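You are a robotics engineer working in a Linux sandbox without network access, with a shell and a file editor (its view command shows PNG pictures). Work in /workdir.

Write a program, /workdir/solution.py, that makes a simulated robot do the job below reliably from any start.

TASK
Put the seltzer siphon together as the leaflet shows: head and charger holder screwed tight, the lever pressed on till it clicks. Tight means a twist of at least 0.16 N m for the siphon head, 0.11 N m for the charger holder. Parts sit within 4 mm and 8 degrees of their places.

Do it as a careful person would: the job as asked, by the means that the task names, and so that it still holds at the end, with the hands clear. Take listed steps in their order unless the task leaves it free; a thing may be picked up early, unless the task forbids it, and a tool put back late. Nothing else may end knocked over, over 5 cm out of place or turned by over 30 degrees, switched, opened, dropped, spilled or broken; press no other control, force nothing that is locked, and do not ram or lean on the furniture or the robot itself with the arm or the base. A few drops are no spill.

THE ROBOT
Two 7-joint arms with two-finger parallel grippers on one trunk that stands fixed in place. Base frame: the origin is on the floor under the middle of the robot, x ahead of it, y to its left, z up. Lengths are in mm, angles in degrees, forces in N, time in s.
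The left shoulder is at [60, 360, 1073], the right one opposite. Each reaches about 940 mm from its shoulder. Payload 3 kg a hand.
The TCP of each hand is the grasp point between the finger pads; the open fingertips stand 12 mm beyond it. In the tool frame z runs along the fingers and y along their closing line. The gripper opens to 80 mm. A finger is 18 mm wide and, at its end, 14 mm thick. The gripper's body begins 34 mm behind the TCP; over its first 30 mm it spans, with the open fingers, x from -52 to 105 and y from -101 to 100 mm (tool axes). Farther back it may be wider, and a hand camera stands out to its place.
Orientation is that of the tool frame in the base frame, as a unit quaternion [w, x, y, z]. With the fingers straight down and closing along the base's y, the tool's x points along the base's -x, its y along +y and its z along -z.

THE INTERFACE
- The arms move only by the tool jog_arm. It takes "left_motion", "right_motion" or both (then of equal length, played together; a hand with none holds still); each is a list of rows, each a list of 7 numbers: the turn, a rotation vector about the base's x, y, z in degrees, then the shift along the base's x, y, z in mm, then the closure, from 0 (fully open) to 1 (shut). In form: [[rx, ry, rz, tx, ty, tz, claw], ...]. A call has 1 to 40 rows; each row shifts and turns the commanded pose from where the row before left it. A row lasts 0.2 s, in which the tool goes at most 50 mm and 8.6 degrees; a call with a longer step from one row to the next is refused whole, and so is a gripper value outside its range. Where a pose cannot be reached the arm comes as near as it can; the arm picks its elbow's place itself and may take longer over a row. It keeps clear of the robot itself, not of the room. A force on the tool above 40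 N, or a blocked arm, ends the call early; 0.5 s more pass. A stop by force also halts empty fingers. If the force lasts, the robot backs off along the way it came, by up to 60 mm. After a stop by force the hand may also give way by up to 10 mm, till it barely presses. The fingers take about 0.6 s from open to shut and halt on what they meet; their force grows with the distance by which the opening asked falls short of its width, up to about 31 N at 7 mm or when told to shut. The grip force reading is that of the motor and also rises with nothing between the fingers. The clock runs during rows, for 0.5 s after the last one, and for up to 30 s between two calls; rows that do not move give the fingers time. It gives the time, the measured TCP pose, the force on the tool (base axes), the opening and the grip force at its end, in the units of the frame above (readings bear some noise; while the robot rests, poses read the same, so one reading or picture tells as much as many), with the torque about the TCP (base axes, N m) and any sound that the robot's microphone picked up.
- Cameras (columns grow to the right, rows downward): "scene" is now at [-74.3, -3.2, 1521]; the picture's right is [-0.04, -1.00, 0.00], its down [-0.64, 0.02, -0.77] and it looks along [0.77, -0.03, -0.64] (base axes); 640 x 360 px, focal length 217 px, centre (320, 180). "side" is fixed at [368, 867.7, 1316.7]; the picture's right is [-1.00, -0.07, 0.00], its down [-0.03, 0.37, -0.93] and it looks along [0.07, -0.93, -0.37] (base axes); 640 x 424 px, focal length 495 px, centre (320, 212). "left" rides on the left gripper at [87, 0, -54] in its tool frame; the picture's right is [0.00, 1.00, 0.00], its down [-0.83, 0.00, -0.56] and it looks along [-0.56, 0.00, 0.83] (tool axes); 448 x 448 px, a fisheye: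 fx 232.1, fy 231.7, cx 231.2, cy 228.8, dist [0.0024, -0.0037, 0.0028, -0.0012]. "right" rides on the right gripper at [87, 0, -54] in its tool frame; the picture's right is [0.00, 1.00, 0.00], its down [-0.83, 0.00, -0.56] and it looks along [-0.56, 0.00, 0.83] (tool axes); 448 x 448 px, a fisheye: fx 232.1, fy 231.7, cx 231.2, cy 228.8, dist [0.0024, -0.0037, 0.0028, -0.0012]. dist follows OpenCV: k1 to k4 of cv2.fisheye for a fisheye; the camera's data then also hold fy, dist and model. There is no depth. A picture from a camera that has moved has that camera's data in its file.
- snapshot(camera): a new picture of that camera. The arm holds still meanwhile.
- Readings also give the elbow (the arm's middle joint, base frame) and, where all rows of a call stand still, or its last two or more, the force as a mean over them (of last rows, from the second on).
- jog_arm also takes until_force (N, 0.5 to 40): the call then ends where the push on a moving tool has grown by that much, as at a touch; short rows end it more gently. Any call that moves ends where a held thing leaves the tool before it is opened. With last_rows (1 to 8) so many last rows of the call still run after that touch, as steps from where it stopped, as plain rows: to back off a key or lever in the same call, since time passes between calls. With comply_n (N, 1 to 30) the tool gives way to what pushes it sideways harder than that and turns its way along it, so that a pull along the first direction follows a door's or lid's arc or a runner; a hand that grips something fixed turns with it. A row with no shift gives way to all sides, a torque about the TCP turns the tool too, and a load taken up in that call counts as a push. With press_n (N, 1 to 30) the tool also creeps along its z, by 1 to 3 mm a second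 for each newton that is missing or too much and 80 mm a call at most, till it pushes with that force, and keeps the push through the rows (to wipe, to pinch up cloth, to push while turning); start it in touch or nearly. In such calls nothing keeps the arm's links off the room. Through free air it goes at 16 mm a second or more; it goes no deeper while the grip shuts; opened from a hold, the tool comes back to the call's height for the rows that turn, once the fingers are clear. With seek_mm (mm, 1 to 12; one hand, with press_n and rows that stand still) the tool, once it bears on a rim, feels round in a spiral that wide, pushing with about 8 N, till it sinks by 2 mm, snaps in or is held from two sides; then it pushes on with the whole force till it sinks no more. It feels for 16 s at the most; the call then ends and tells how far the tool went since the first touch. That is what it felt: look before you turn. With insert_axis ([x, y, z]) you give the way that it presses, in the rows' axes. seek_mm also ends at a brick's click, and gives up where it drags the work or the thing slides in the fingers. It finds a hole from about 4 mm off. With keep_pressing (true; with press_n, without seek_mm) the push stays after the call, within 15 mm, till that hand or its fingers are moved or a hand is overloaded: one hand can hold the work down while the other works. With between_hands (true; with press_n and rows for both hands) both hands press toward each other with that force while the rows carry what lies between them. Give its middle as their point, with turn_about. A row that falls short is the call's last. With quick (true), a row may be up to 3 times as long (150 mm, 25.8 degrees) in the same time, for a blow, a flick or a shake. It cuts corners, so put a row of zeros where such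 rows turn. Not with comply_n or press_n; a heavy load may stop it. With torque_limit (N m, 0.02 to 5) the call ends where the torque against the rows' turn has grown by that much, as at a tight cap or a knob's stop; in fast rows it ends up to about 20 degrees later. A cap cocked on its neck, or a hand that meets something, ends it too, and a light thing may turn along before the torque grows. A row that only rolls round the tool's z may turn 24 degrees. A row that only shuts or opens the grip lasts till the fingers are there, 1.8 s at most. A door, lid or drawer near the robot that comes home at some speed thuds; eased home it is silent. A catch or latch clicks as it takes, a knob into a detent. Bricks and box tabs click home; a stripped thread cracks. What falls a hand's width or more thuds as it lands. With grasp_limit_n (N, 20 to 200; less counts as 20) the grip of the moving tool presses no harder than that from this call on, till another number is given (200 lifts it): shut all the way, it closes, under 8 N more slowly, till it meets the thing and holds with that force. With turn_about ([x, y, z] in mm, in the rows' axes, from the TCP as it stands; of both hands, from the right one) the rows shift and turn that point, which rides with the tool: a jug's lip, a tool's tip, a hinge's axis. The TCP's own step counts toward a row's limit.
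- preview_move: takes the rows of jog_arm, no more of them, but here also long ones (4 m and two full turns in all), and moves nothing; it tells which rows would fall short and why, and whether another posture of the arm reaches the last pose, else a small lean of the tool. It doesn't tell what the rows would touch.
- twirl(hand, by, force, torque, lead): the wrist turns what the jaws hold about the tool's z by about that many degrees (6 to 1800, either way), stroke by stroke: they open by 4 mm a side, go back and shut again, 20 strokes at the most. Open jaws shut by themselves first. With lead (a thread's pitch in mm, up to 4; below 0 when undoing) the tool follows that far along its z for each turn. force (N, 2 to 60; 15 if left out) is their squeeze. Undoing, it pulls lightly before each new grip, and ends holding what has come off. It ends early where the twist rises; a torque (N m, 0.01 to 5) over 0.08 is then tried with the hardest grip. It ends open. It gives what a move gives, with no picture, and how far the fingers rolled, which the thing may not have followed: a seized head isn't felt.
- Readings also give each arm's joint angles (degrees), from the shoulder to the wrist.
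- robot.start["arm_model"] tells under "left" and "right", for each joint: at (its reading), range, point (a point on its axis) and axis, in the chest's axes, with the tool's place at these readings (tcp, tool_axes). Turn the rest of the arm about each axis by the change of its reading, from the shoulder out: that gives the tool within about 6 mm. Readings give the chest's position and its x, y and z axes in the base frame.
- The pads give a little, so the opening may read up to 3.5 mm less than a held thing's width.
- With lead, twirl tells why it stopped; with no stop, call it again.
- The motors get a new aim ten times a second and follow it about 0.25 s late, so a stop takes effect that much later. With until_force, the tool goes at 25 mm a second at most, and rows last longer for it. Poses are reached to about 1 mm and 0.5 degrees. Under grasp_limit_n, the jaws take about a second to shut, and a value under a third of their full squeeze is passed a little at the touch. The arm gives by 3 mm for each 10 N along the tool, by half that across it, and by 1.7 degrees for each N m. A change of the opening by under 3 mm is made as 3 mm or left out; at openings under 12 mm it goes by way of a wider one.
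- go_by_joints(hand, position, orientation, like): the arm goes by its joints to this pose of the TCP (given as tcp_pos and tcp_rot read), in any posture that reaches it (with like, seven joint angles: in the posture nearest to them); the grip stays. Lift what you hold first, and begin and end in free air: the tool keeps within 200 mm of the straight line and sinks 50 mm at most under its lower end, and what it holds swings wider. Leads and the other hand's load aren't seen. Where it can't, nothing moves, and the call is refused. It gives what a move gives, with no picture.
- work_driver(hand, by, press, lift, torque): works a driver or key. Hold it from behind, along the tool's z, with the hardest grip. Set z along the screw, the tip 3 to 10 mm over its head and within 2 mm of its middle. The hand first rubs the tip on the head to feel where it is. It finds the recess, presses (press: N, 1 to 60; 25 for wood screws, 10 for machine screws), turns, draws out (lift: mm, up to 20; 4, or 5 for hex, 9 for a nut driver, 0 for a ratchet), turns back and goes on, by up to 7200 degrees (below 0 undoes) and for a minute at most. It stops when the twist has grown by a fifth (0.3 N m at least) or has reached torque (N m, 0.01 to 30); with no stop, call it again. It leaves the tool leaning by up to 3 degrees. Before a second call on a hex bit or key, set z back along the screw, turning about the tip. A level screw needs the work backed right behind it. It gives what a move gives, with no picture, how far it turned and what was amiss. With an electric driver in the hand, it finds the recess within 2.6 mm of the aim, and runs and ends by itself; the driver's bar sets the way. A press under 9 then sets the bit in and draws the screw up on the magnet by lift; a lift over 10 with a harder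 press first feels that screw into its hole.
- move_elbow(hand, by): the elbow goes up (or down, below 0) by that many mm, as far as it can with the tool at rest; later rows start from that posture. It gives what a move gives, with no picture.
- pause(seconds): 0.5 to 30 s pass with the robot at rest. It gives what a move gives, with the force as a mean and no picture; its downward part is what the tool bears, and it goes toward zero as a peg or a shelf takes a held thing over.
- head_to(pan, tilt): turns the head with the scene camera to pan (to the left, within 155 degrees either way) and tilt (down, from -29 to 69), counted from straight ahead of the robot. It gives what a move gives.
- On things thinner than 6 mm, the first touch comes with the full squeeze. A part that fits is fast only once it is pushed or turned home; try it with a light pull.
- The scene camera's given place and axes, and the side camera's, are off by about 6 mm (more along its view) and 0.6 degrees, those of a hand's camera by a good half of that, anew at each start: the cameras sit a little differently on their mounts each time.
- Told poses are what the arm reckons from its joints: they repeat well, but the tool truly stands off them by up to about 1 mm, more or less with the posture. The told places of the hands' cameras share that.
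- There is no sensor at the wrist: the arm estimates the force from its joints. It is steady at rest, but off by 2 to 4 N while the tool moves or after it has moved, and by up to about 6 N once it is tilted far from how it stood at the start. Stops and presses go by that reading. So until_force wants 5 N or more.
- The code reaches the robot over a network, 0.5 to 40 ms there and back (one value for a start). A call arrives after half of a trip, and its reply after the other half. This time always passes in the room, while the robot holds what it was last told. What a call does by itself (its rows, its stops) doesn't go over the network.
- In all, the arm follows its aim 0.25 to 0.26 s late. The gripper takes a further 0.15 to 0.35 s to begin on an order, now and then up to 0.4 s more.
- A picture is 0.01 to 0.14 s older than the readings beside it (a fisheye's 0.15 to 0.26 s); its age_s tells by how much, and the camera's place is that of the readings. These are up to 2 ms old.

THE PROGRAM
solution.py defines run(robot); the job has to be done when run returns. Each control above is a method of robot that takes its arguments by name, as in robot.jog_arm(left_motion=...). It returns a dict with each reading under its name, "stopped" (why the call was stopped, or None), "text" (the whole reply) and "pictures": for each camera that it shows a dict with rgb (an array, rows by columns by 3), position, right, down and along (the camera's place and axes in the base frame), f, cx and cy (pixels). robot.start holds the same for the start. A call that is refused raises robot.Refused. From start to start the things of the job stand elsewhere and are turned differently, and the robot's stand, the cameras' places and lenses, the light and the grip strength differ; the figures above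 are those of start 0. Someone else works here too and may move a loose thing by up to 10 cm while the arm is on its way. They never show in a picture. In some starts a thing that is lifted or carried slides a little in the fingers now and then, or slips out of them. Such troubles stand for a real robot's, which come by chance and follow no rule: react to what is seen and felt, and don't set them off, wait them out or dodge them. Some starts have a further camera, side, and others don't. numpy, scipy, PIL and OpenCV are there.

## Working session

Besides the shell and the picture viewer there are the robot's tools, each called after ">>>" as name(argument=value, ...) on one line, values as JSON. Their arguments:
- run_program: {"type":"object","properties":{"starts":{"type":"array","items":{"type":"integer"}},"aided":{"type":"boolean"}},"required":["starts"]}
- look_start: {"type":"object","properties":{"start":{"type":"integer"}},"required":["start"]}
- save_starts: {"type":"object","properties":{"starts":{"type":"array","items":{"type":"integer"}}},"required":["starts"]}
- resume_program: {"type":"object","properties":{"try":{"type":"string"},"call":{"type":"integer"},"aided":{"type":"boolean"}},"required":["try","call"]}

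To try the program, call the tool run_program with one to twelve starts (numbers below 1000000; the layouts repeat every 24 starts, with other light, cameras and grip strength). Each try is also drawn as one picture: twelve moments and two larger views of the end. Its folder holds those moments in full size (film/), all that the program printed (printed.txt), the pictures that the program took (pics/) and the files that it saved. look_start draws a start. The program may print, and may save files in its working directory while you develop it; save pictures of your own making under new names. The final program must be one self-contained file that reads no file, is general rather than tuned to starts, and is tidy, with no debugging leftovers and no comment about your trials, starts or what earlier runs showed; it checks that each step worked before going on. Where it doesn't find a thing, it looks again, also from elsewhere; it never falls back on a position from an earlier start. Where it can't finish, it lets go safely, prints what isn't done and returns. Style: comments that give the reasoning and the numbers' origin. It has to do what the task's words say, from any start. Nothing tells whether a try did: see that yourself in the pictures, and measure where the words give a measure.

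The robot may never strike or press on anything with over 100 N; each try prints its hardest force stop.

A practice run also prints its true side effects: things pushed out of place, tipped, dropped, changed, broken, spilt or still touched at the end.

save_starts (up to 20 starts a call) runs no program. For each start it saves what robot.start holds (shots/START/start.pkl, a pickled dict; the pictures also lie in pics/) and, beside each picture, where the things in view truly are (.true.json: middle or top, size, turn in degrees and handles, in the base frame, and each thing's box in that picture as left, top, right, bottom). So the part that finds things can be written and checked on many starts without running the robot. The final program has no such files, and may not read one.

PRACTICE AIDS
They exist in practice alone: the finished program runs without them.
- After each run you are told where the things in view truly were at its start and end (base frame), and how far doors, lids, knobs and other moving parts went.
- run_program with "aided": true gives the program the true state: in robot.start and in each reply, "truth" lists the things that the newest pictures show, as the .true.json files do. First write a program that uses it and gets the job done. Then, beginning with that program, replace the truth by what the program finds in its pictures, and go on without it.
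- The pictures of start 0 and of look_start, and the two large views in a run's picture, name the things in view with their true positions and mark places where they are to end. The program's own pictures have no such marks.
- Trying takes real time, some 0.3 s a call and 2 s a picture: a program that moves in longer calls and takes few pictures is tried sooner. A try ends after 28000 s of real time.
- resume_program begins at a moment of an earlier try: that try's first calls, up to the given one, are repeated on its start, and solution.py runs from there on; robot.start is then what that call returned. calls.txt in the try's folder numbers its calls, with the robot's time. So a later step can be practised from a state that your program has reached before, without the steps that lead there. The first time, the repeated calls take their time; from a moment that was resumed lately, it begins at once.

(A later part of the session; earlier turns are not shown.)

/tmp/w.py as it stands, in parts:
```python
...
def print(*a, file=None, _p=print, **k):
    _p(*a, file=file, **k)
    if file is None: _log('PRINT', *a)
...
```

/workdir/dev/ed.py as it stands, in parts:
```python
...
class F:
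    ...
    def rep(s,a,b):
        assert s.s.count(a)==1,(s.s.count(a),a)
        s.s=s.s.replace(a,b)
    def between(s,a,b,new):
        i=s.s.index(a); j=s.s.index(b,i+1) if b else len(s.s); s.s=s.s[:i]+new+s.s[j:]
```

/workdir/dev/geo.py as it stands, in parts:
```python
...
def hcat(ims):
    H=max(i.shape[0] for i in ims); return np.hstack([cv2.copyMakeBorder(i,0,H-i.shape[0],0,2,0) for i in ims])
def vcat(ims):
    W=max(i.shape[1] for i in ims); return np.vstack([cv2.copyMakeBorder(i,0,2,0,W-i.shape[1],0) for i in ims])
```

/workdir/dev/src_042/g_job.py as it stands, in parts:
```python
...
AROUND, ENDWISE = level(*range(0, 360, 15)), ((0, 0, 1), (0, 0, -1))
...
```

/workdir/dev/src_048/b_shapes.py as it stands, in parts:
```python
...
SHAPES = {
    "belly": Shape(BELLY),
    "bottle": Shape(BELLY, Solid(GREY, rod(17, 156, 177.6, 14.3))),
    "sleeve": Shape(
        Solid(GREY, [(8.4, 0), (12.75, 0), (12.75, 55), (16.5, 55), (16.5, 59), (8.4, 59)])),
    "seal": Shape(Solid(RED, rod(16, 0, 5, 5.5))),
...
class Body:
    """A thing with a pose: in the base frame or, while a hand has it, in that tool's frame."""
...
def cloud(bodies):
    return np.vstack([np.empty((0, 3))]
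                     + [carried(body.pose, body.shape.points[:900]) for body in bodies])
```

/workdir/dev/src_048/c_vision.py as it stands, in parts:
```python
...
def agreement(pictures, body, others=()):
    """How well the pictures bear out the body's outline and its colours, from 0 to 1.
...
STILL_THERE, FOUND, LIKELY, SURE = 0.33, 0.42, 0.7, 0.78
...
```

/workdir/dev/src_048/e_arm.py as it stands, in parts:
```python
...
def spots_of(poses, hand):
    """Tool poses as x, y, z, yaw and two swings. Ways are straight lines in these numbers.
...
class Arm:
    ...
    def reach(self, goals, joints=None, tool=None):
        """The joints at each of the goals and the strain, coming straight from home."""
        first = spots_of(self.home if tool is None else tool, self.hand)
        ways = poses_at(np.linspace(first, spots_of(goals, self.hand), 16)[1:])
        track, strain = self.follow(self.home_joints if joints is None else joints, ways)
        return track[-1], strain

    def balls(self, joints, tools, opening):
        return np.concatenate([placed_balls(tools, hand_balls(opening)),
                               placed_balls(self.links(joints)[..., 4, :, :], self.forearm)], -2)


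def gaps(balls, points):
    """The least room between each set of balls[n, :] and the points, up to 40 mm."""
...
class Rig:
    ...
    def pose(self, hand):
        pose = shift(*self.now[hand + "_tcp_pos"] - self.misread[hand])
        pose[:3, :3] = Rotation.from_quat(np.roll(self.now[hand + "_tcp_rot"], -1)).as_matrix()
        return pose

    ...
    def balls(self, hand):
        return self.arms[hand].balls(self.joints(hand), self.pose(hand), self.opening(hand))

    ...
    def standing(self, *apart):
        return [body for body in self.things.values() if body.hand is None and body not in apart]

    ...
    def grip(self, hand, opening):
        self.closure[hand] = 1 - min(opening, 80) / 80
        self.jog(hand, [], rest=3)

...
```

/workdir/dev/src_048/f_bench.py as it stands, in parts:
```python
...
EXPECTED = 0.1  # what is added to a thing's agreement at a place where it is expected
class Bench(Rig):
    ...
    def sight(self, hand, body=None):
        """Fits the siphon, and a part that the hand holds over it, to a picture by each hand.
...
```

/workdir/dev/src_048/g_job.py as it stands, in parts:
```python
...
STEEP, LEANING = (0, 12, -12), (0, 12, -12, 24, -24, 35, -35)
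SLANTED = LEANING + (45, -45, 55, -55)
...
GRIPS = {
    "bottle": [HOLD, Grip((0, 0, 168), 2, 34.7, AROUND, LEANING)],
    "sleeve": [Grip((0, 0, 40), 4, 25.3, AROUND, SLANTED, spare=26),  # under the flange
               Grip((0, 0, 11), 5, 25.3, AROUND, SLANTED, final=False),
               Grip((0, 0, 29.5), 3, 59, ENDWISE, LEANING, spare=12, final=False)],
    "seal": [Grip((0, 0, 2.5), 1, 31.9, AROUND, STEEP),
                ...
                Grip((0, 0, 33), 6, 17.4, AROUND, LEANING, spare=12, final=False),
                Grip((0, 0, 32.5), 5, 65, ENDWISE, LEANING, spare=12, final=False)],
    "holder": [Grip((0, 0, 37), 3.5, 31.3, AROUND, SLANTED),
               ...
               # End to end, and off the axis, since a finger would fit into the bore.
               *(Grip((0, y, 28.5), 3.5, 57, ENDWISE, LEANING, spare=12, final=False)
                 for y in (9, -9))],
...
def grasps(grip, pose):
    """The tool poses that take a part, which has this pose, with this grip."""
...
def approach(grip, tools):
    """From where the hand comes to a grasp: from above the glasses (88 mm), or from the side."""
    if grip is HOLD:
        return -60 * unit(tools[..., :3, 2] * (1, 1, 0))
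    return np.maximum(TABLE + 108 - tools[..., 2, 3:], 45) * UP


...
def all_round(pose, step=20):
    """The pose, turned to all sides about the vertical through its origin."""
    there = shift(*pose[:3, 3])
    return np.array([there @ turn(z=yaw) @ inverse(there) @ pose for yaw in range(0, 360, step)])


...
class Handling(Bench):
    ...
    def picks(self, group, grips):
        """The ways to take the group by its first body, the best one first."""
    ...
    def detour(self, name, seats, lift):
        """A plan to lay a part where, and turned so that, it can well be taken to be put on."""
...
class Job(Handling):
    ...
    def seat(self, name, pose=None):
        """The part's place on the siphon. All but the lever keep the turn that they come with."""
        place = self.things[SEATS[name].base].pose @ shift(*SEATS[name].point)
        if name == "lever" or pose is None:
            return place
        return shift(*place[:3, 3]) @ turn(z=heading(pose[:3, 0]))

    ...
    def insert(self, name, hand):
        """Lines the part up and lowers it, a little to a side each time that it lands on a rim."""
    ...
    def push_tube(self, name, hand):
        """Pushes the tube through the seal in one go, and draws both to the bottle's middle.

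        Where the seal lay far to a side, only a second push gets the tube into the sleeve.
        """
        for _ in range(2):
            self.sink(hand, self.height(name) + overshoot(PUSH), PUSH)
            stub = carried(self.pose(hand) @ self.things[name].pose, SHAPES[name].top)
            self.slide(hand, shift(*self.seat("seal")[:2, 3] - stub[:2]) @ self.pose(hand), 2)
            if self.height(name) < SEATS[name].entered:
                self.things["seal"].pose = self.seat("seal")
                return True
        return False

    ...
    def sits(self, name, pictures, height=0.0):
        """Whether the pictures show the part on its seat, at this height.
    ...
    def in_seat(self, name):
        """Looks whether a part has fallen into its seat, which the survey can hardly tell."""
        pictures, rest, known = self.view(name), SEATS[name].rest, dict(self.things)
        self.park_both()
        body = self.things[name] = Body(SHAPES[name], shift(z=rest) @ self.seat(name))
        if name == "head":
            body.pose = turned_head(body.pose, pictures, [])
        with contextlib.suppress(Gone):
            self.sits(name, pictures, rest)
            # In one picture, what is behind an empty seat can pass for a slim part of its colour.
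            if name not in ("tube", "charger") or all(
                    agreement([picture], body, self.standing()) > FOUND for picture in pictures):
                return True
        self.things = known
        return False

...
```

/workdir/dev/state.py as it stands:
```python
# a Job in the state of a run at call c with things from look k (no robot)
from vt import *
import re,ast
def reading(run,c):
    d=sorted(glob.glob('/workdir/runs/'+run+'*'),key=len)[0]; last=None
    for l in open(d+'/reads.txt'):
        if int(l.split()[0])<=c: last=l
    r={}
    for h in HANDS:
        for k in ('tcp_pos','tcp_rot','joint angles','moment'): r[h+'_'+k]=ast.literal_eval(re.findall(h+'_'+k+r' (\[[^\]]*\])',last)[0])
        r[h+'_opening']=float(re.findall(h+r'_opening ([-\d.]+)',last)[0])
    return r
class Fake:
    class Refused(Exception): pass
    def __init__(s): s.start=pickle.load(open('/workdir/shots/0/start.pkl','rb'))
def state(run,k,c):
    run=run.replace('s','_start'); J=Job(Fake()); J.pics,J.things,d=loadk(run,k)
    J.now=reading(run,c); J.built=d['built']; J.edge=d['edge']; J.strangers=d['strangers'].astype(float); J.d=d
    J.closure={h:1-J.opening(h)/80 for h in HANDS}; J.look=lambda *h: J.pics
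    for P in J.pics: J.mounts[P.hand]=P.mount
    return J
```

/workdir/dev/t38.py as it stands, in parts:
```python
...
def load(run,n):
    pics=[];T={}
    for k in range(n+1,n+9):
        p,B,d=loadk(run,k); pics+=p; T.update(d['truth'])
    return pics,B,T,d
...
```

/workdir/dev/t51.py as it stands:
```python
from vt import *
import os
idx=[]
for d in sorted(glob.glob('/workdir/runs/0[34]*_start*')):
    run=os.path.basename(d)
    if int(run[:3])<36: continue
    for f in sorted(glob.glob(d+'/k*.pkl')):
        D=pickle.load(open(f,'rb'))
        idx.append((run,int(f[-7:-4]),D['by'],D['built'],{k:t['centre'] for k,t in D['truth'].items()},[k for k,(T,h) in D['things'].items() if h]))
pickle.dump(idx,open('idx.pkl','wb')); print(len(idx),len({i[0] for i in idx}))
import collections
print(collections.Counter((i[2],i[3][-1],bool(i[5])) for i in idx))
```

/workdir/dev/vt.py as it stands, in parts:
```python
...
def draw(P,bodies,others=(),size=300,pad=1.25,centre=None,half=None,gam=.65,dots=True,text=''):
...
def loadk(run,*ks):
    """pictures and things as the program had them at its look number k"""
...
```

>>> run_program(starts=[165,166,167,159], aided=true)

```text
start 165: the program ran to its end; ended at 1319 s after 593 calls; force stops 0; side effects: none; picture: runs/047_start165/film.png
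truly, at the start (base frame, mm): siphon body middle [742.0, -104.0, 819.0], turned -11.0 degrees; neck sleeve middle [766.0, 318.0, 779.0], turned -90.0 degrees; red seal middle [692.0, 141.0, 752.0], turned -107.0 degrees; riser tube middle [766.0, 262.0, 825.0], turned -90.0 degrees; soda charger middle [628.0, -56.0, 762.0], turned -16.0 degrees; siphon head middle [655.0, 38.0, 762.0], turned -125.0 degrees; siphon lever middle [822.0, 54.0, 738.0], turned 28.0 degrees; charger holder middle [798.0, -213.0, 746.0], turned 145.0 degrees; drying block middle [766.0, 263.0, 750.0], turned -90.0 degrees; drying peg middle [692.0, 141.0, 743.0], turned -107.0 degrees; gold-rimmed coupe middle [735.0, 455.0, 774.0], turned -90.0 degrees; gold-rimmed coupe middle [635.0, 550.0, 774.0], turned -90.0 degrees; gold-rimmed coupe middle [735.0, 550.0, 774.0], turned -90.0 degrees
truly, at the end (base frame, mm): siphon body middle [596.0, -155.0, 819.0], turned -19.0 degrees; neck sleeve middle [596.0, -156.0, 882.0], turned -98.0 degrees; riser tube middle [596.0, -155.0, 846.0], turned -99.0 degrees; soda charger middle [622.0, -184.0, 950.0], turned -19.0 degrees; siphon head middle [591.0, -178.0, 928.0], turned -139.0 degrees; siphon lever middle [612.0, -141.0, 959.0], turned -139.0 degrees; charger holder middle [622.0, -185.0, 962.0], turned 117.0 degrees; gold-rimmed coupe middle [635.0, 550.0, 774.0], turned -90.0 degrees; dark shelf ring middle [660.0, -500.0, 747.0], turned -90.0 degrees; gold-rimmed coupe middle [735.0, 455.0, 774.0], turned -90.0 degrees; shelf rest middle [660.0, -500.0, 736.0], turned -90.0 degrees; gold-rimmed coupe middle [735.0, 550.0, 774.0], turned -90.0 degrees; gold-rimmed coupe middle [635.0, 645.0, 774.0], turned -90.0 degrees
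sleeve: the part has slipped out of the fingers
sleeve: the sleeve isn't where it was
sleeve: the part has slipped out of the fingers
The head is tight: 0.58 N m after 719 degrees.
charger: the part has slipped out of the fingers
The holder is tight: 0.42 N m after 748 degrees.
The siphon is put together.

start 166: the program ran to its end; ended at 2024 s after 914 calls; force stops 0; side effects: none; picture: runs/047_start166/film.png
truly, at the start (base frame, mm): siphon body middle [636.0, -178.0, 819.0], turned -91.0 degrees; neck sleeve middle [861.0, 116.0, 779.0], turned -100.0 degrees; red seal middle [724.0, 14.0, 752.0], turned -126.0 degrees; riser tube middle [853.0, 61.0, 825.0], turned -100.0 degrees; soda charger middle [813.0, -176.0, 762.0], turned -127.0 degrees; siphon head middle [751.0, -265.0, 762.0], turned 143.0 degrees; siphon lever middle [729.0, -88.0, 738.0], turned 55.0 degrees; charger holder middle [623.0, -50.0, 746.0], turned 98.0 degrees; gold-rimmed coupe middle [785.0, 305.0, 774.0], turned -90.0 degrees; gold-rimmed coupe middle [685.0, 400.0, 774.0], turned -90.0 degrees
truly, at the end (base frame, mm): siphon body middle [643.0, 120.0, 819.0], turned -91.0 degrees; neck sleeve middle [644.0, 120.0, 882.0], turned -90.0 degrees; red seal middle [644.0, 121.0, 914.0], turned -60.0 degrees; riser tube middle [645.0, 120.0, 846.0], turned -105.0 degrees; soda charger middle [618.0, 88.0, 950.0], turned -67.0 degrees; siphon head middle [620.0, 121.0, 928.0], turned 141.0 degrees; siphon lever middle [660.0, 107.0, 959.0], turned 143.0 degrees; charger holder middle [623.0, -50.0, 746.0], turned 98.0 degrees; gold-rimmed coupe middle [685.0, 400.0, 774.0], turned -90.0 degrees; gold-rimmed coupe middle [685.0, 495.0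, 774.0], turned -90.0 degrees; gold-rimmed coupe middle [785.0, 400.0, 774.0], turned -90.0 degrees; gold-rimmed coupe middle [769.0, 305.0, 774.0], turned -86.0 degrees; gold-rimmed coupe middle [785.0, 495.0, 774.0], turned -90.0 degrees
sleeve: the part has slipped out of the fingers
sleeve: no free way for the left hand
seal: the right hand didn't arrive: stopped in row 8 (right hand): the held thing left the tool; the commanded pose is now the measured one
head: the head isn't where it was
The head is tight: 0.66 N m after 724 degrees.
lever: the right hand didn't arrive: stopped in row 4 (right hand): the held thing left the tool; the commanded pose is now the measured one
lever: the part has slipped out of the fingers
lever: no hand can put the lever on
lever: no hand can put the lever on
charger: the part has slipped out of the fingers
charger: the charger is nowhere to be seen
charger: the charger is nowhere to be seen
charger: the charger is nowhere to be seen
Not done: put the charger in; set the holder on; screw the holder tight; see that all sits in its place

start 167: the program ran to its end; ended at 625 s after 228 calls; force stops 0; side effects: none; picture: runs/047_start167/film.png
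truly, at the start (base frame, mm): siphon body middle [801.0, -175.0, 819.0], turned -92.0 degrees; neck sleeve middle [787.0, 162.0, 779.0], turned -77.0 degrees; red seal middle [655.0, 59.0, 752.0], turned -100.0 degrees; riser tube middle [800.0, 108.0, 825.0], turned -77.0 degrees; soda charger middle [737.0, -61.0, 762.0], turned 176.0 degrees; siphon head middle [769.0, -310.0, 762.0], turned -169.0 degrees; siphon lever middle [625.0, -23.0, 738.0], turned -20.0 degrees; charger holder middle [803.0, -74.0, 746.0], turned -130.0 degrees; gold-rimmed coupe middle [735.0, 355.0, 774.0], turned -90.0 degrees; gold-rimmed coupe middle [635.0, 450.0, 774.0], turned -90.0 degrees; gold-rimmed coupe middle [735.0, 450.0, 774.0], turned -90.0 degrees; drying peg middle [655.0, 59.0, 743.0], turned -100.0 degrees; drying block middle [799.0, 108.0, 750.0], turned -77.0 degrees
truly, at the end (base frame, mm): siphon body middle [594.0, 141.0, 819.0], turned -45.0 degrees; neck sleeve middle [920.0, 143.0, 745.0], turned -23.0 degrees; red seal middle [655.0, 59.0, 752.0], turned -100.0 degrees; riser tube middle [800.0, 108.0, 825.0], turned -77.0 degrees; soda charger middle [737.0, -61.0, 762.0], turned 176.0 degrees; siphon head middle [769.0, -310.0, 762.0], turned -169.0 degrees; siphon lever middle [625.0, -23.0, 738.0], turned -20.0 degrees; charger holder middle [803.0, -74.0, 746.0], turned -130.0 degrees; gold-rimmed coupe middle [635.0, 450.0, 774.0], turned -90.0 degrees; gold-rimmed coupe middle [635.0, 545.0, 774.0], turned -90.0 degrees; gold-rimmed coupe middle [735.0, 355.0, 774.0], turned -90.0 degrees; gold-rimmed coupe middle [735.0, 450.0, 774.0], turned -90.0 degrees; gold-rimmed coupe middle [735.0, 545.0, 774.0], turned -90.0 degrees; dark shelf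 ring middle [660.0, -600.0, 747.0], turned -90.0 degrees; shelf rest middle [660.0, -600.0, 736.0], turned -90.0 degrees
sleeve: the part has slipped out of the fingers
sleeve: no hand can put the sleeve on
sleeve: no hand can put the sleeve on
sleeve: no hand can put the sleeve on
sleeve: no hand can put the sleeve on
sleeve: no hand can put the sleeve on
sleeve: no hand can put the sleeve on
sleeve: no hand can put the sleeve on
Not done: put the sleeve in; lay the seal on; push the riser tube in; set the head on; screw the head tight; press the lever on; put the charger in; set the holder on; screw the holder tight; see that all sits in its place

start 159: the program ran to its end; ended at 1201 s after 559 calls; force stops 0; side effects: none; picture: runs/047_start159/film.png
truly, at the start (base frame, mm): siphon body middle [609.0, 29.0, 819.0], turned 158.0 degrees; neck sleeve middle [829.0, 264.0, 779.0], turned -110.0 degrees; red seal middle [688.0, 117.0, 752.0], turned -123.0 degrees; riser tube middle [810.0, 213.0, 825.0], turned -110.0 degrees; soda charger middle [741.0, -28.0, 762.0], turned 37.0 degrees; siphon head middle [666.0, -334.0, 762.0], turned 151.0 degrees; siphon lever middle [626.0, -127.0, 738.0], turned 175.0 degrees; charger holder middle [827.0, 41.0, 746.0], turned 137.0 degrees; gold-rimmed coupe middle [735.0, 455.0, 774.0], turned -90.0 degrees; gold-rimmed coupe middle [635.0, 550.0, 774.0], turned -90.0 degrees; drying peg middle [688.0, 117.0, 743.0], turned -123.0 degrees; gold-rimmed coupe middle [735.0, 550.0, 774.0], turned -90.0 degrees; drying block middle [810.0, 213.0, 750.0], turned -110.0 degrees; dark shelf ring middle [660.0, -500.0, 747.0], turned -90.0 degrees; shelf rest middle [660.0, -500.0, 736.0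], turned -90.0 degrees
truly, at the end (base frame, mm): siphon body middle [617.0, 0.0, 819.0], turned 158.0 degrees; neck sleeve middle [617.0, -1.0, 882.0], turned -126.0 degrees; red seal middle [616.0, 0.0, 914.0], turned -117.0 degrees; riser tube middle [617.0, -1.0, 846.0], turned -142.0 degrees; soda charger middle [639.0, -33.0, 950.0], turned 53.0 degrees; siphon head middle [609.0, -22.0, 928.0], turned -146.0 degrees; siphon lever middle [634.0, 12.0, 959.0], turned -145.0 degrees; charger holder middle [639.0, -33.0, 962.0], turned 95.0 degrees; gold-rimmed coupe middle [635.0, 550.0, 774.0], turned -90.0 degrees; dark shelf ring middle [660.0, -500.0, 747.0], turned -90.0 degrees; gold-rimmed coupe middle [735.0, 455.0, 774.0], turned -90.0 degrees; shelf rest middle [660.0, -500.0, 736.0], turned -90.0 degrees; gold-rimmed coupe middle [735.0, 550.0, 774.0], turned -90.0 degrees; gold-rimmed coupe middle [635.0, 645.0, 774.0], turned -90.0 degrees
sleeve: the part has slipped out of the fingers
The head is tight: 0.42 N m after 719 degrees.
lever: the part has slipped out of the fingers
holder: the part has slipped out of the fingers
The holder is tight: 0.36 N m after 725 degrees.
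The siphon is put together.
```

```bash
cd /workdir; python3 dev/sum.py 047 | cut -c1-2200; grep -v "sight" runs/047_start166/log.txt | sed -E 's/(bottle|rack|seal|peg|tube|head|holder|charger|lever)( err|@)[^;]*;? ?//g' | cut -c1-170 | head -24; grep "sight\|inspect" runs/047_start166/log.txt | tail -6 | cut -c1-200
```

```text
start159 |bot:l v |sle:l <c50 the part has slipped out of the fingers> |sle:l v30.0 |sea:l v9.8 |tub:l v0.7 |hea:r v6.3 719[-0.02,0.29,0.4,-0.13] <c227 head is tight: 0.42 N m after 719 degrees.> |lev:r v |lev:r <c270 the part has slipped out of the fingers> MISSING ['lever']  v |cha:r v0.2 |hol:l <c411 the part has slipped out of the fingers> MISSING ['holder']  conf(k120 holder 0.48) conf(k122 holder 0.53) conf(k123 holder 0.50) 725[-0.04,0.15,0.3,0.26,0.33,-0.1] <c547 holder is tight: 0.36 N m after 725 degrees.> t1200 real 1804 cpu 219
start165 |bot:l v |sle:l <c50 the part has slipped out of the fingers> |sle:l v conf(k23 sleeve 0.26) |sle:l <c89 the sleeve isn't where it was> insp(sle [-0.2  0.2 -4. ] t1 0.66) |sle:l <c140 the part has slipped out of the fingers> MISSING ['sleeve']  insp(sle [ 0.2  0.6 -2.1] t1 0.96) insp(sle [ 0.2  0.7 -2.1] t1 0.96) |sea:l v10.0 |tub:l v-0.6 |hea:r slid(k78 1 -1 0 -2 -2 -5) v7.3 719[0.12,0.39,0.7,0.01] <c352 head is tight: 0.58 N m after 719 degrees.> |lev:l v2.5 v-3.2 |cha:l <c405 the part has slipped out of the fingers> MISSING ['charger']  |hol:r v |hol:l v0.7 conf(k131 holder 0.54) 748[0.12,0.35,0.54,0.02] <c582 holder is tight: 0.42 N m after 748 degrees.> insp(lev [-2.5  0.8 -1.6] t5 0.55) t1319 real 2014 cpu 310
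start166 |bot:l v |sle:l <c50 the part has slipped out of the fingers> insp(sle [-0.1  0.2 -4.6] t1 0.65) |sle:l <c89 no free way for the left hand> v |sle:r v30.5 |sea:r !c151(r stopped in row 8 (right hand): the held thing left the tool; the commanded pose is now the measured one thud F [-1.6, -1.5, 1.6]) <c151 the right hand didn't arrive: stopped in row 8 (right hand): the held thing left the tool; the commanded pose is now the measured one> |sea:r v-0.9 |tub:l v-0.8 insp(tub [ 1.5  3.4 -0.3] t0 0.78) conf(k63 head 0.00) |hea:r <c244 the head isn't where it was> |hea:r v19.6 slid(k77 2 -3 0 -5 -4 -2) v20.9 v20.5 slid(k85 2 -3 1 -8 -6 -2) v21.0 v7.1 724[0.36,0.72,1.02,0.15] <c410 head is tight: 0.66 N m after 724 degrees.> |lev:r !c424(r stopped in row 4 (right hand): the held thing left the tool; the commanded pose is now the measured one F [-2.0, -1.3, 1.7]) <c424 the right hand didn't arrive: stopped in row 4 (right hand): the held thing left the tool; the commanded pose is now the measured one> |lev:r v |lev:l slid(k121 0 -0 -1 0 -2 -4) <c509 the part has slipped out of the fingers> <c555 no hand can put the lever on> <c598 no hand can put the lever on> MISSING ['lever']  v |cha:r <c700 the part has slipped out of the fingers> MISSING ['charger']  insp(cha [-1.2  0.5 -3.4] t0 0.77) <c774 the charger is nowhere to be seen> MISSING ['charger']  insp(cha [-1.1  1.4 -3.3] t0 0.73) <c844 the charger is nowhere to be seen> MISSING ['charger']  insp(cha [-1.4  0.8 -3. ] t0 0.80) <c914 the charger is nowhere to be seen> <c914 done: put the charger in; set the holder on; screw the holder tight; see that all sits in its place> t2024 real 2342 cpu 522
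start167 |bot:r v |sle:l <c71 the part has slipped out of the fingers> <c96 no hand can put the sleeve on> <c118 no hand can put the sleeve on> <c140 no hand can put the sleeve on> <c162 no hand can put the sleeve on> <c184 no hand can put the sleeve on> <c206 no hand can put the sleeve on> <c228 no hand can put the sleeve on> <c228 done: put the sleeve in; lay the seal on; push the riser tube in; set the head on; screw the head tight; press the lever on; put the charger in; set the holder on; screw the holder tight; see that all sits in its place> t625 real 781 cpu 352
c24 t43 survey k8 missing [] edge 586.0 strangers 19740 sleeve err[1.8 0.2 0.5]; 
c26 t66  confirm k9 l 
c30 t72 take bottle left cost 31.8 at [ 638.  -178.   900.4  -21.8   -0.    -0. ] op 34.6 32.7
c33 t79    ! l stopped in row 8 (left hand): the force on the tool changed by as much as was asked; the commanded pose now li  F [-1.4, -0.6, -2.5] 
c33 t82  sank [] at [646.3 119.6 900.5 -21.8  -0.1  -0. ] op 34.6
c36 t84  confirm k10 l 
c39 t91  confirm k11 l sleeve err[ 1.7 -0.2  0.5] [0.83]
c44 t97 take sleeve left cost 1.9 at [861.4 117.4 794.8 -54.9   0.4 -24.1] op 24.5 32.9
c48 t104 DROP sleeve
c50 t106 PRINT sleeve: the part has slipped out of the fingers
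c75 t153 survey k20 missing [] edge 586.0 strangers 19324 sleeve err[ 1.1 -0.3 -0.3] lean 86.1/86
c81 t173  inspect sleeve unknown None off [-0.1  0.2 -4.6] turn 0.6 [0.65]
c83 t195  confirm k22 l sleeve err[ 0.6  0.  -0.3] lean 86.1/86 [0.82]
c88 t203 take sleeve left cost 16.7 at [ 910.   242.6  749.1 -196.9    4.6   35. ] op 59.0 33.0
c89 t204 PRINT sleeve: no free way for the left hand
c92 t218    ! l stopped in row 13 (left hand): the force on the tool changed by as much as was asked; the commanded pose now l  F [1.4, 0.2, -0.2] 
c92 t221  sank [np.float64(-110.2)] at [ 645.9 -176.8  749.2 -223.9    4.    34.5] op 59.0
c117 t274 survey k31 missing [] edge 586.0 strangers 19623 sleeve err[ 0.9 -0.4 -0.3] lean 86.1/86
c119 t306  confirm k32 r sleeve err[ 0.9 -1.1 -0.3] lean 86.1/86 [0.74]
c124 t314 take sleeve right cost 6.7 at [ 643.3 -194.2  749.3   47.     0.3  -23.9] op 24.3 32.2
c135 t335  sank [np.float64(30.5)] at [641.6 120.2 926.1 151.9  -0.6  60.5] op 24.2
c139 t338  inspect sleeve err[ 2.4 -3.7  0.5] True off [-0.8  1.3  1.1] turn 2.1 [0.89]
c144 t353  confirm k37 r 
c149 t361 take seal right cost 0.2 at [724.2  12.6 753.6 -10.4   0.1  -0.1] op 31.8 33.0
c772 t1717  sight k210 head err[ 2.7 -2.3  0.3] dyaw 1.0 |  [0.94]
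c774 t1722  inspect charger err[ 3.9 -1.2  0.4] True off [-1.2  0.5 -3.4] turn 0.1 [0.77]
c842 t1866  sight k235 head err[ 2.3 -2.1  0.3] dyaw 1.0 |  [0.94]
c844 t1872  inspect charger err[ 3.5 -1.   0.4] True off [-1.1  1.4 -3.3] turn 0.4 [0.73]
c912 t2018  sight k260 head err[ 2.7 -2.   0.3] dyaw 1.1 |  [0.96]
c914 t2024  inspect charger err[ 4.  -0.9  0.4] True off [-1.4  0.8 -3. ] turn 0.4 [0.8]
```

```bash
cd /workdir/dev; cat > t59.py <<'EOF'
from state import *
ims=[]
J=Job(Fake())
for run,k in (('047_start166',210),('047_start166',235)):
    Ps,J.things,d=loadk(run,k); J.built=list(d['built']); J.look=lambda *h:Ps; J.sight('left'); name='charger'
    b=J.things[name]=Body(SHAPES[name],J.seat(name)); print(J.sits(name,Ps),[agreement([p],b,J.standing()) for p in Ps])
    ims+=[draw(p,[b],J.standing(),size=250,pad=2) for p in Ps]
P,B,d=loadk('047_start166',22); ims.append(draw(P[0],[B['sleeve']],size=500,centre=np.array([228,228]),half=228))
P,B,d=loadk('047_start167',30); ims.append(draw(P[0],[B['sleeve']],size=500,centre=np.array([228,228]),half=228))
cv2.imwrite('v.png',vcat([hcat(ims[:4]),hcat(ims[4:])]))
J=state('047s166',22,75); body=J.things['sleeve']
for p in J.picks([body],GRIPS['sleeve'])[:8]:
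    T=(body.pose@p.grasp)[None]; a=J.arms[p.hand]; b=a.balls(a.reach(T)[0],T,p.grip.opening)
    print(round(p.cost,1),p.hand,GRIPS['sleeve'].index(p.grip),spots_of(T,p.hand),gaps(b,J.strangers))
J=state('047s167',30,96); body=J.things['sleeve']; print(body.middle,body.pose[:3,2])
for g in GRIPS['sleeve']:
    T=grasps(g,body.pose); a=J.arms['left']; j,s=a.reach(T); b=a.balls(j,T,g.opening); up=T.copy(); up[:,:3,3]+=approach(g,T)
    for t,ss,gg,su in zip(T,s,gaps(b,cloud(J.standing(body))),a.reach(up)[1]):
        if ss<np.inf: print(GRIPS['sleeve'].index(g),spots_of(t,'left'),round(ss,1),round(gg),round(su,1))
EOF
python3 t59.py
```

```text
True [np.float64(0.2811140407887105), np.float64(0.8142727494466162)]
True [np.float64(0.19172279761792424), np.float64(0.7564134587978372)]
8.3 left 2 [[ 910.56  242.51  749.19 -197.43    4.15   34.94]] [-9.05]
[919.55 143.52 744.73] [0.3  0.95 0.07]
```

View /workdir/dev/v.png

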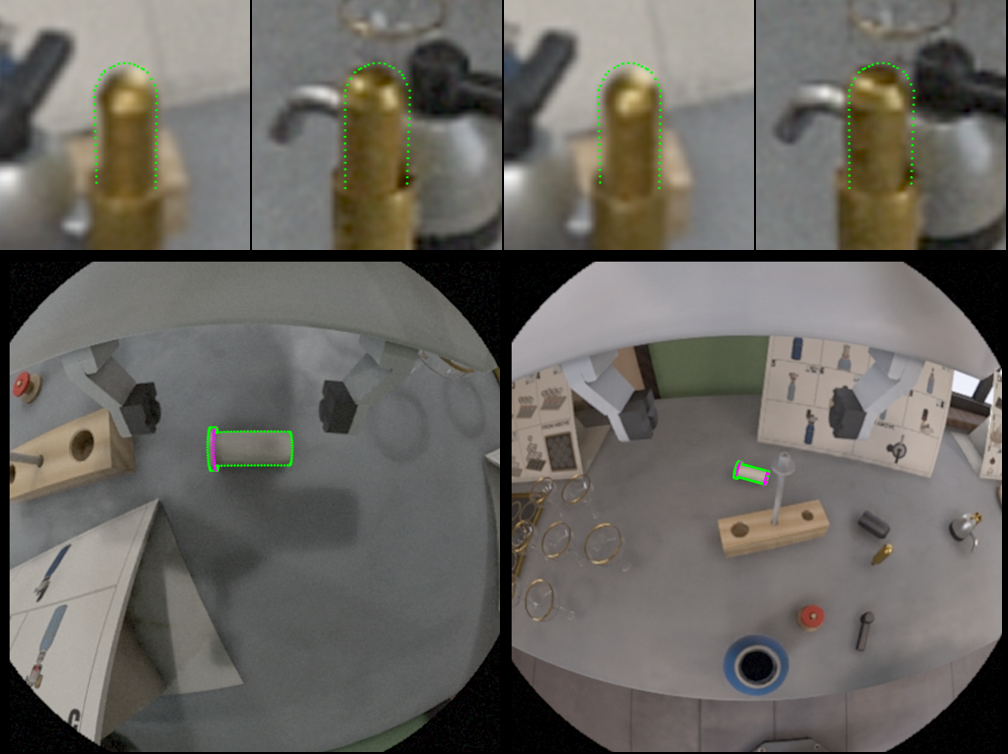

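```bash
cd /workdir; cat > /tmp/e.py <<'EOF'
import sys; sys.path.insert(0,'dev')
from ed import F
with F('src/g_job.py') as f:
    f.between('''            # In one picture, what is behind''','''                return True
        self.things = known''','''            # What is behind an empty seat can pass for a slim part, though hardly from two sides.
            if agreement(pictures, body, self.standing()) > FOUND + EXPECTED:
''')
    f.rep("59, ENDWISE, LEANING","59, ENDWISE, SLANTED")
    f.rep("65, ENDWISE, LEANING","65, ENDWISE, SLANTED")
    f.rep("57, ENDWISE, LEANING","57, ENDWISE, SLANTED")
EOF
python3 /tmp/e.py; grep -h "inspect" runs/04[67]*/log.txt | grep "lever\|holder" | cut -c1-160; cd dev; cat > t60.py <<'EOF'
from state import *
for run,k,c in (('047s166',22,75),('047s167',30,96)):
    J=state(run,k,c); body=J.things['sleeve']
    for p in J.picks([body],GRIPS['sleeve'])[:8]:
        T=(body.pose@p.grasp)[None]; a=J.arms[p.hand]; b=a.balls(a.reach(T)[0],T,p.grip.opening)
        print(run,round(p.cost,1),p.hand,GRIPS['sleeve'].index(p.grip),spots_of(T,p.hand),gaps(b,J.strangers))
    d=J.detour('sleeve',all_round(J.seat('sleeve')),80); print(d.cost)
EOF
python3 t60.py
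```

```text
c344 t737  inspect lever err[ 0.7 -0.2  0.5] dyaw 0.3 lean 0.0/6 True off [ 0.4  0.5 -0.1] turn 2.6 [0.55]
c348 t743  inspect lever err[ 0.9 -0.6  0.5] dyaw -1.0 lean 0.0/6 True off [ 0.4  0.3 -0. ] turn 3.4 [0.65]
c486 t1044  inspect holder err[ 2.2  1.  -0.2] True off [-0.6 -0.3  2.9] turn 0.6 [0.94]
c490 t1051  inspect holder err[ 2.   0.7 -0.2] True off [-0.3 -0.1  2.9] turn 0.6 [0.94]
c492 t1051  inspect holder err[ 2.   0.8 -0.2] True off [-0.3 -0.2  2.9] turn 0.7 [0.95]
c557 t1194  inspect lever err[ 0.7 -0.7 -0.5] dyaw -1.7 True off [ 0.  -0.5 -1.7] turn 0.8 [0.69]
c557 t1194  inspect holder err[-0.5 -0.6 -0.5] True off [ 0.4  0.2 -0.6] turn 0.1 [0.87]
c528 t1173  inspect holder err[-0.5 -0.4 -0.2] True off [-0. -0.  3.] turn 0.3 [0.86]
c591 t1313  inspect lever err[-0.2  0.6 -0.5] dyaw 1.1 True off [-2.5  0.8 -1.6] turn 4.7 [0.55]
c591 t1313  inspect holder err[ 0.4  0.8 -0.5] True off [-0.4  0.3 -0.7] turn 0.5 [0.9]
c668 t1508  inspect lever err[ 2.4 -2.3  0.5] dyaw -0.7 lean 0.0/6 True off [ 1.3 -0.5 -0.9] turn 2.1 [0.66]
c672 t1514  inspect lever err[ 2.8 -2.6  0.5] dyaw -1.7 lean 0.0/6 True off [ 0.6 -0.5 -0.9] turn 1.4 [0.73]
047s166 8.3 left 2 [[ 910.56  242.51  749.19 -197.43    4.15   34.94]] [-9.05]
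047s166 15.7 left 2 [[ 910.18  242.63  749.05 -197.04    4.33   44.92]] [-30.48]
16.521360227380647
inf
```

```bash
cd /workdir; cat > /tmp/e.py <<'EOF'
import sys; sys.path.insert(0,'dev')
from ed import F
with F('src/g_job.py') as f:
    f.rep('''            if agreement(pictures, body, self.standing()) > FOUND + EXPECTED:
''','''            if name not in ("tube", "charger") or agreement(pictures, body, self.standing()) > 0.52:
''')
    f.rep("59, ENDWISE, SLANTED","59, ENDWISE, LEANING")
    f.rep("65, ENDWISE, SLANTED","65, ENDWISE, LEANING")
    f.rep("57, ENDWISE, SLANTED","57, ENDWISE, LEANING")
EOF
python3 /tmp/e.py; cd dev; sed -i 's/<36/<38/' t51.py; python3 t51.py | head -1; cat > t61.py <<'EOF'
from vt import *
import re
idx=pickle.load(open('idx.pkl','rb'))
for run in sorted({i[0] for i in idx}):
    own=[i for i in idx if i[0]==run and i[2]=='sight' and 'seal' in i[4] and 'bottle' in i[4]]
    def off(f,k='seal'):
        L=[i for i in own if f(i) and k in i[4]]; return (np.array(L[-1][4][k][:2])-L[-1][4]['bottle'][:2]) if L else None
    a=off(lambda i:i[3][-1]=='sleeve' and not i[5]); b=off(lambda i:i[3][-1]=='seal' and not i[5]); t=off(lambda i:i[3][-1]=='seal' and not i[5],'tube')
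    log=open('/workdir/runs/'+run+'/log.txt').read()
    ins=re.findall(r'inspect tube.*off \[([^\]]*)\]',log); hv=re.findall(r'sank \[np.float64\(([\d.]+)',log.split('take head',1)[1].split('stroke')[0]) if 'take head' in log else []
    tv=re.findall(r'sank \[np.float64\(([-\d.]+)\)\] at \[([^\]]*)',log.split('take tube',1)[1].split('take head')[0]) if 'take tube' in log else []
    if b is not None: print(run[1:].replace('_start','s'),a,b,t,' '.join(ins[-1].split()) if ins else '',tv[-1][1].split()[3::2] if tv else '',*hv)
EOF
python3 t61.py | sed "s/\. / /g; s/\.\]/]/g; s/'//g"
```

```text
5303 67
38s105 [1 1] [1 1] [1 1] 0.1 0.1 0.1 [-38.2, -23.7] 6.6
39s127 [ 0 -1] [0 0] [0 0] 0.7 0.3 -0.6 [-71.6, -13.2] 6.2
39s128 [0 0] [ 0 -1] [1 0] 0.6 0.3 -1.1 [27.7, -12.1] 7.1
39s129 [2 0] [2 2] [3 1] 1.5 0.5 -0.5 [-31.8, -24.2] 8.0
39s130 [0 0] [0 1] [1 0] 1.4 -0 -0.6 [-10.6, -35.8] 7.3
39s131 [1 0] [ 0 -1] [0 0] 0.7 -0.1 -1.7 [39.5, -12.6] 6.9
39s132 [0 0] [0 1] [0 1] 0.5 0.1 -0.9 [-18.2, -11.9] 7.2
39s133 [1 0] [ 1 -1] [ 3 -1] 1.8 -0.3 -0.4 [17.7, 0.1] 6.1
39s134 [0 1] [-1  1] [-1  0] -0.4 -1 -0.9 [1.4, 0.] 7.5
39s135 [1 0] [ 3 -2] [ 4 -3] 2.8 -2.1 -0 [-19.9, 0.1] 7.0
39s136 [0 0] [0 0] [1 0] 1.5 0.4 -0.4 [27.7, 0.1] 7.0
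39s137 [ 0 -1] [ 0 -1] [ 0 -1] 0.3 -1 0.6 [74.7, -50.4] 6.8
39s138 [2 0] [2 1] [2 0] 1.6 -0.8 -1 [12.3, -12.1] 6.2
40s132 [-1  0] [-2  0] [-2  0] -0.4 -0.9 -0.6 [-20.6, -12.8] 7.5
40s135 [-1  0] [-1  0] [0 0] 0.5 -0.5 -0.7 [-20.4, -0.6] 6.5
40s141 [1 0] [1 1] [1 2] 0.7 1.5 -0.7 [-20.2, -12.8] 7.8
40s142 [1 0] [2 1] [2 1] 1.5 0.9 -0.1 [-20.6, -24.3] 6.8
40s143 [0 1] [-1  1] [-2  1] -1.2 0.5 -0.3 [23.2, -0.4] 6.4
42s135 [1 1] [-1  1] [-1  1] -1 0.5 0 [-85.9, -14.4] 6.8
42s138 [0 0] [-1  1] [-1  0] -0.3 0.2 -1.3 [25.9, -11.7] 6.4
42s139 [-3  5] [-2  0] [-1  0] -0.6 -0.5 -2 [16.3, -11.7] 6.2
42s140 [0 0] [-1  1] [-1  1] -0.9 0.9 -0 [25., 0.7] 5.9
42s144 [1 0] [-1  1] [0 1] 0.3 -0.2 -1.3 [-41., -12.5] 6.5
42s145 [0 0] [-1  1] [-1  1] -0.3 1.5 -2.4 [24., -12.3] 7.1
42s146 [-1  0] [-5  3] [-4  4] -2.1 0.8 -2.2 [38.7, -24.2] 12.9 21.3 7.2
42s147 [1 0] [ 0 -1] [ 0 -1] -0.3 -1.2 -0.4 [-10.7, -0.7] 7.3
43s12 [0 1] [-2 -1] [-1 -1] 0.1 -1.7 -0.8 [-20.2, -12.3] 6.4
43s20 [0 0] [0 0] [0 0] -0.4 0.6 0.8 [21.1, 0.1] 7.2
43s3 [1 0] [0 0] [ 0 -1] 0.6 -0.8 -1.4 [-7.5, -0.8] 6.2
43s5 [0 0] [-1  1] [0 1] -0.2 0.7 -1.2 [-90., -0.2] 7.2
43s7 [0 0] [2 0] [ 4 -1] 3.2 -0.6 -0.8 [-126.9, -62.9] 6.9
44s1 [-1  0] [0 0] [0 1] -0.5 0.9 0.1 [71.4, -51.3] 6.6
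44s16 [1 1] [-1 -1] [-1  0] -0.7 0.6 0.5 [-79.4, -52.] 6.9
44s21 [1 0] [0 2] [1 1] -0.5 -0.5 0.5 [-67.3, -51.6] 6.5
44s8 [ 0 -1] [ 0 -1] [ 0 -1] 0.1 -0.6 -0.3 [81.5, -51.9] 6.8
44s9 [0 1] [-1  0] [0 0] 0.6 -0.6 -0.1 [-68.8, -49.5] 7.2
46s157 [0 0] [-4  1] [-3  0] -3.5 0.2 -0.8 [-94.3, -12.6] 21.3 21.2 7.4
46s159 [0 1] [0 1] [2 1] 1.6 -0 -0.9 [-8.5, 1.3] 6.7
46s160 [0 0] [ 1 -1] [ 1 -1] 1.2 -1.3 -0.6 [11.5, -0.2] 44.3 5.3
46s163 [0 0] [-1  0] [-1  0] -0.2 -0 -1.2 [19., -12.2]
47s159 [1 0] [-2  2] [-1  1] -0.4 1.4 -1 [23.8, -12.] 6.3
47s165 [0 1] [-1  1] [0 1] 0.7 0.4 -0.7 [13.2, 0.5] 7.3
47s166 None [0 5] [1 4] 1.5 3.4 -0.3 [-19.4, -24.5] 19.6 20.9 20.5 21.0 7.1
```

```bash
cd /workdir && ls && ls src dev && wc -l src/*.py && cat dev/build.py
```

```text
__pycache__
dev
pics
runs
shots
solution.py
src
start0
dev:
build.py
cases.pkl
drop1.py
drop2.py
drop3.py
drop4.py
drop5.py
drops.py
e1.py
e10.py
e11.py
e12.py
e13.py
e14.py
e15.py
e16.py
e17.py
e18.py
e2.py
e3.py
e4.py
e5.py
e6.py
e7.py
e8.py
e9.py
ed.py
geo.py
idx.pkl
k.py
k2.py
k3.py
kin.py
layouts.png
lib0.py
mont.py
par.sh
plot_layouts.py
replay.py
resume.py
rp.py
src_026
src_029
src_033
src_035pre
src_036
src_040
src_042
src_045
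src_046
src_047
src_048
state.py
sum.py
t1.py
t10.py
t11.py
t12.py
t12b.py
t13.py
t14.py
t15.py
t16.py
t17.py
t18.py
t2.py
t20.py
t21.py
t22.py
t23.py
t24.py
t25.py
t26.py
t27.py
t28.py
t29.py
t3.py
t30.py
t31.py
t32.py
t33.py
t34.py
t35.py
t36.py
t37.py
t38.py
t39.py
t4.py
t40.py
t41.py
t42.py
t43.py
t44.py
t45.py
t46.py
t47.py
t48.py
t49.py
t5.py
t50.py
t51.py
t52.py
t53.py
t54.py
t55.py
t56.py
t57.py
t58.py
t59.py
t6.py
t60.py
t61.py
t7.py
t8.py
t9.py
t_null.py
truth.py
v.png
v2.png
vt.py
wrap.py

src:
a_base.py
b_shapes.py
c_vision.py
d_find.py
e_arm.py
f_bench.py
g_job.py
   103 src/a_base.py
   176 src/b_shapes.py
   285 src/c_vision.py
   259 src/d_find.py
   358 src/e_arm.py
   259 src/f_bench.py
   825 src/g_job.py
  2265 total
import glob,sys
def source(dev=None):
    s=''.join(open(f).read() for f in sorted(glob.glob('/workdir/src/*.py')))
    return s.rstrip()+'\n'+(open(dev).read() if dev else '')
if __name__=='__main__':
    open('/workdir/solution.py','w').write(source(sys.argv[1] if len(sys.argv)>1 else None))
```

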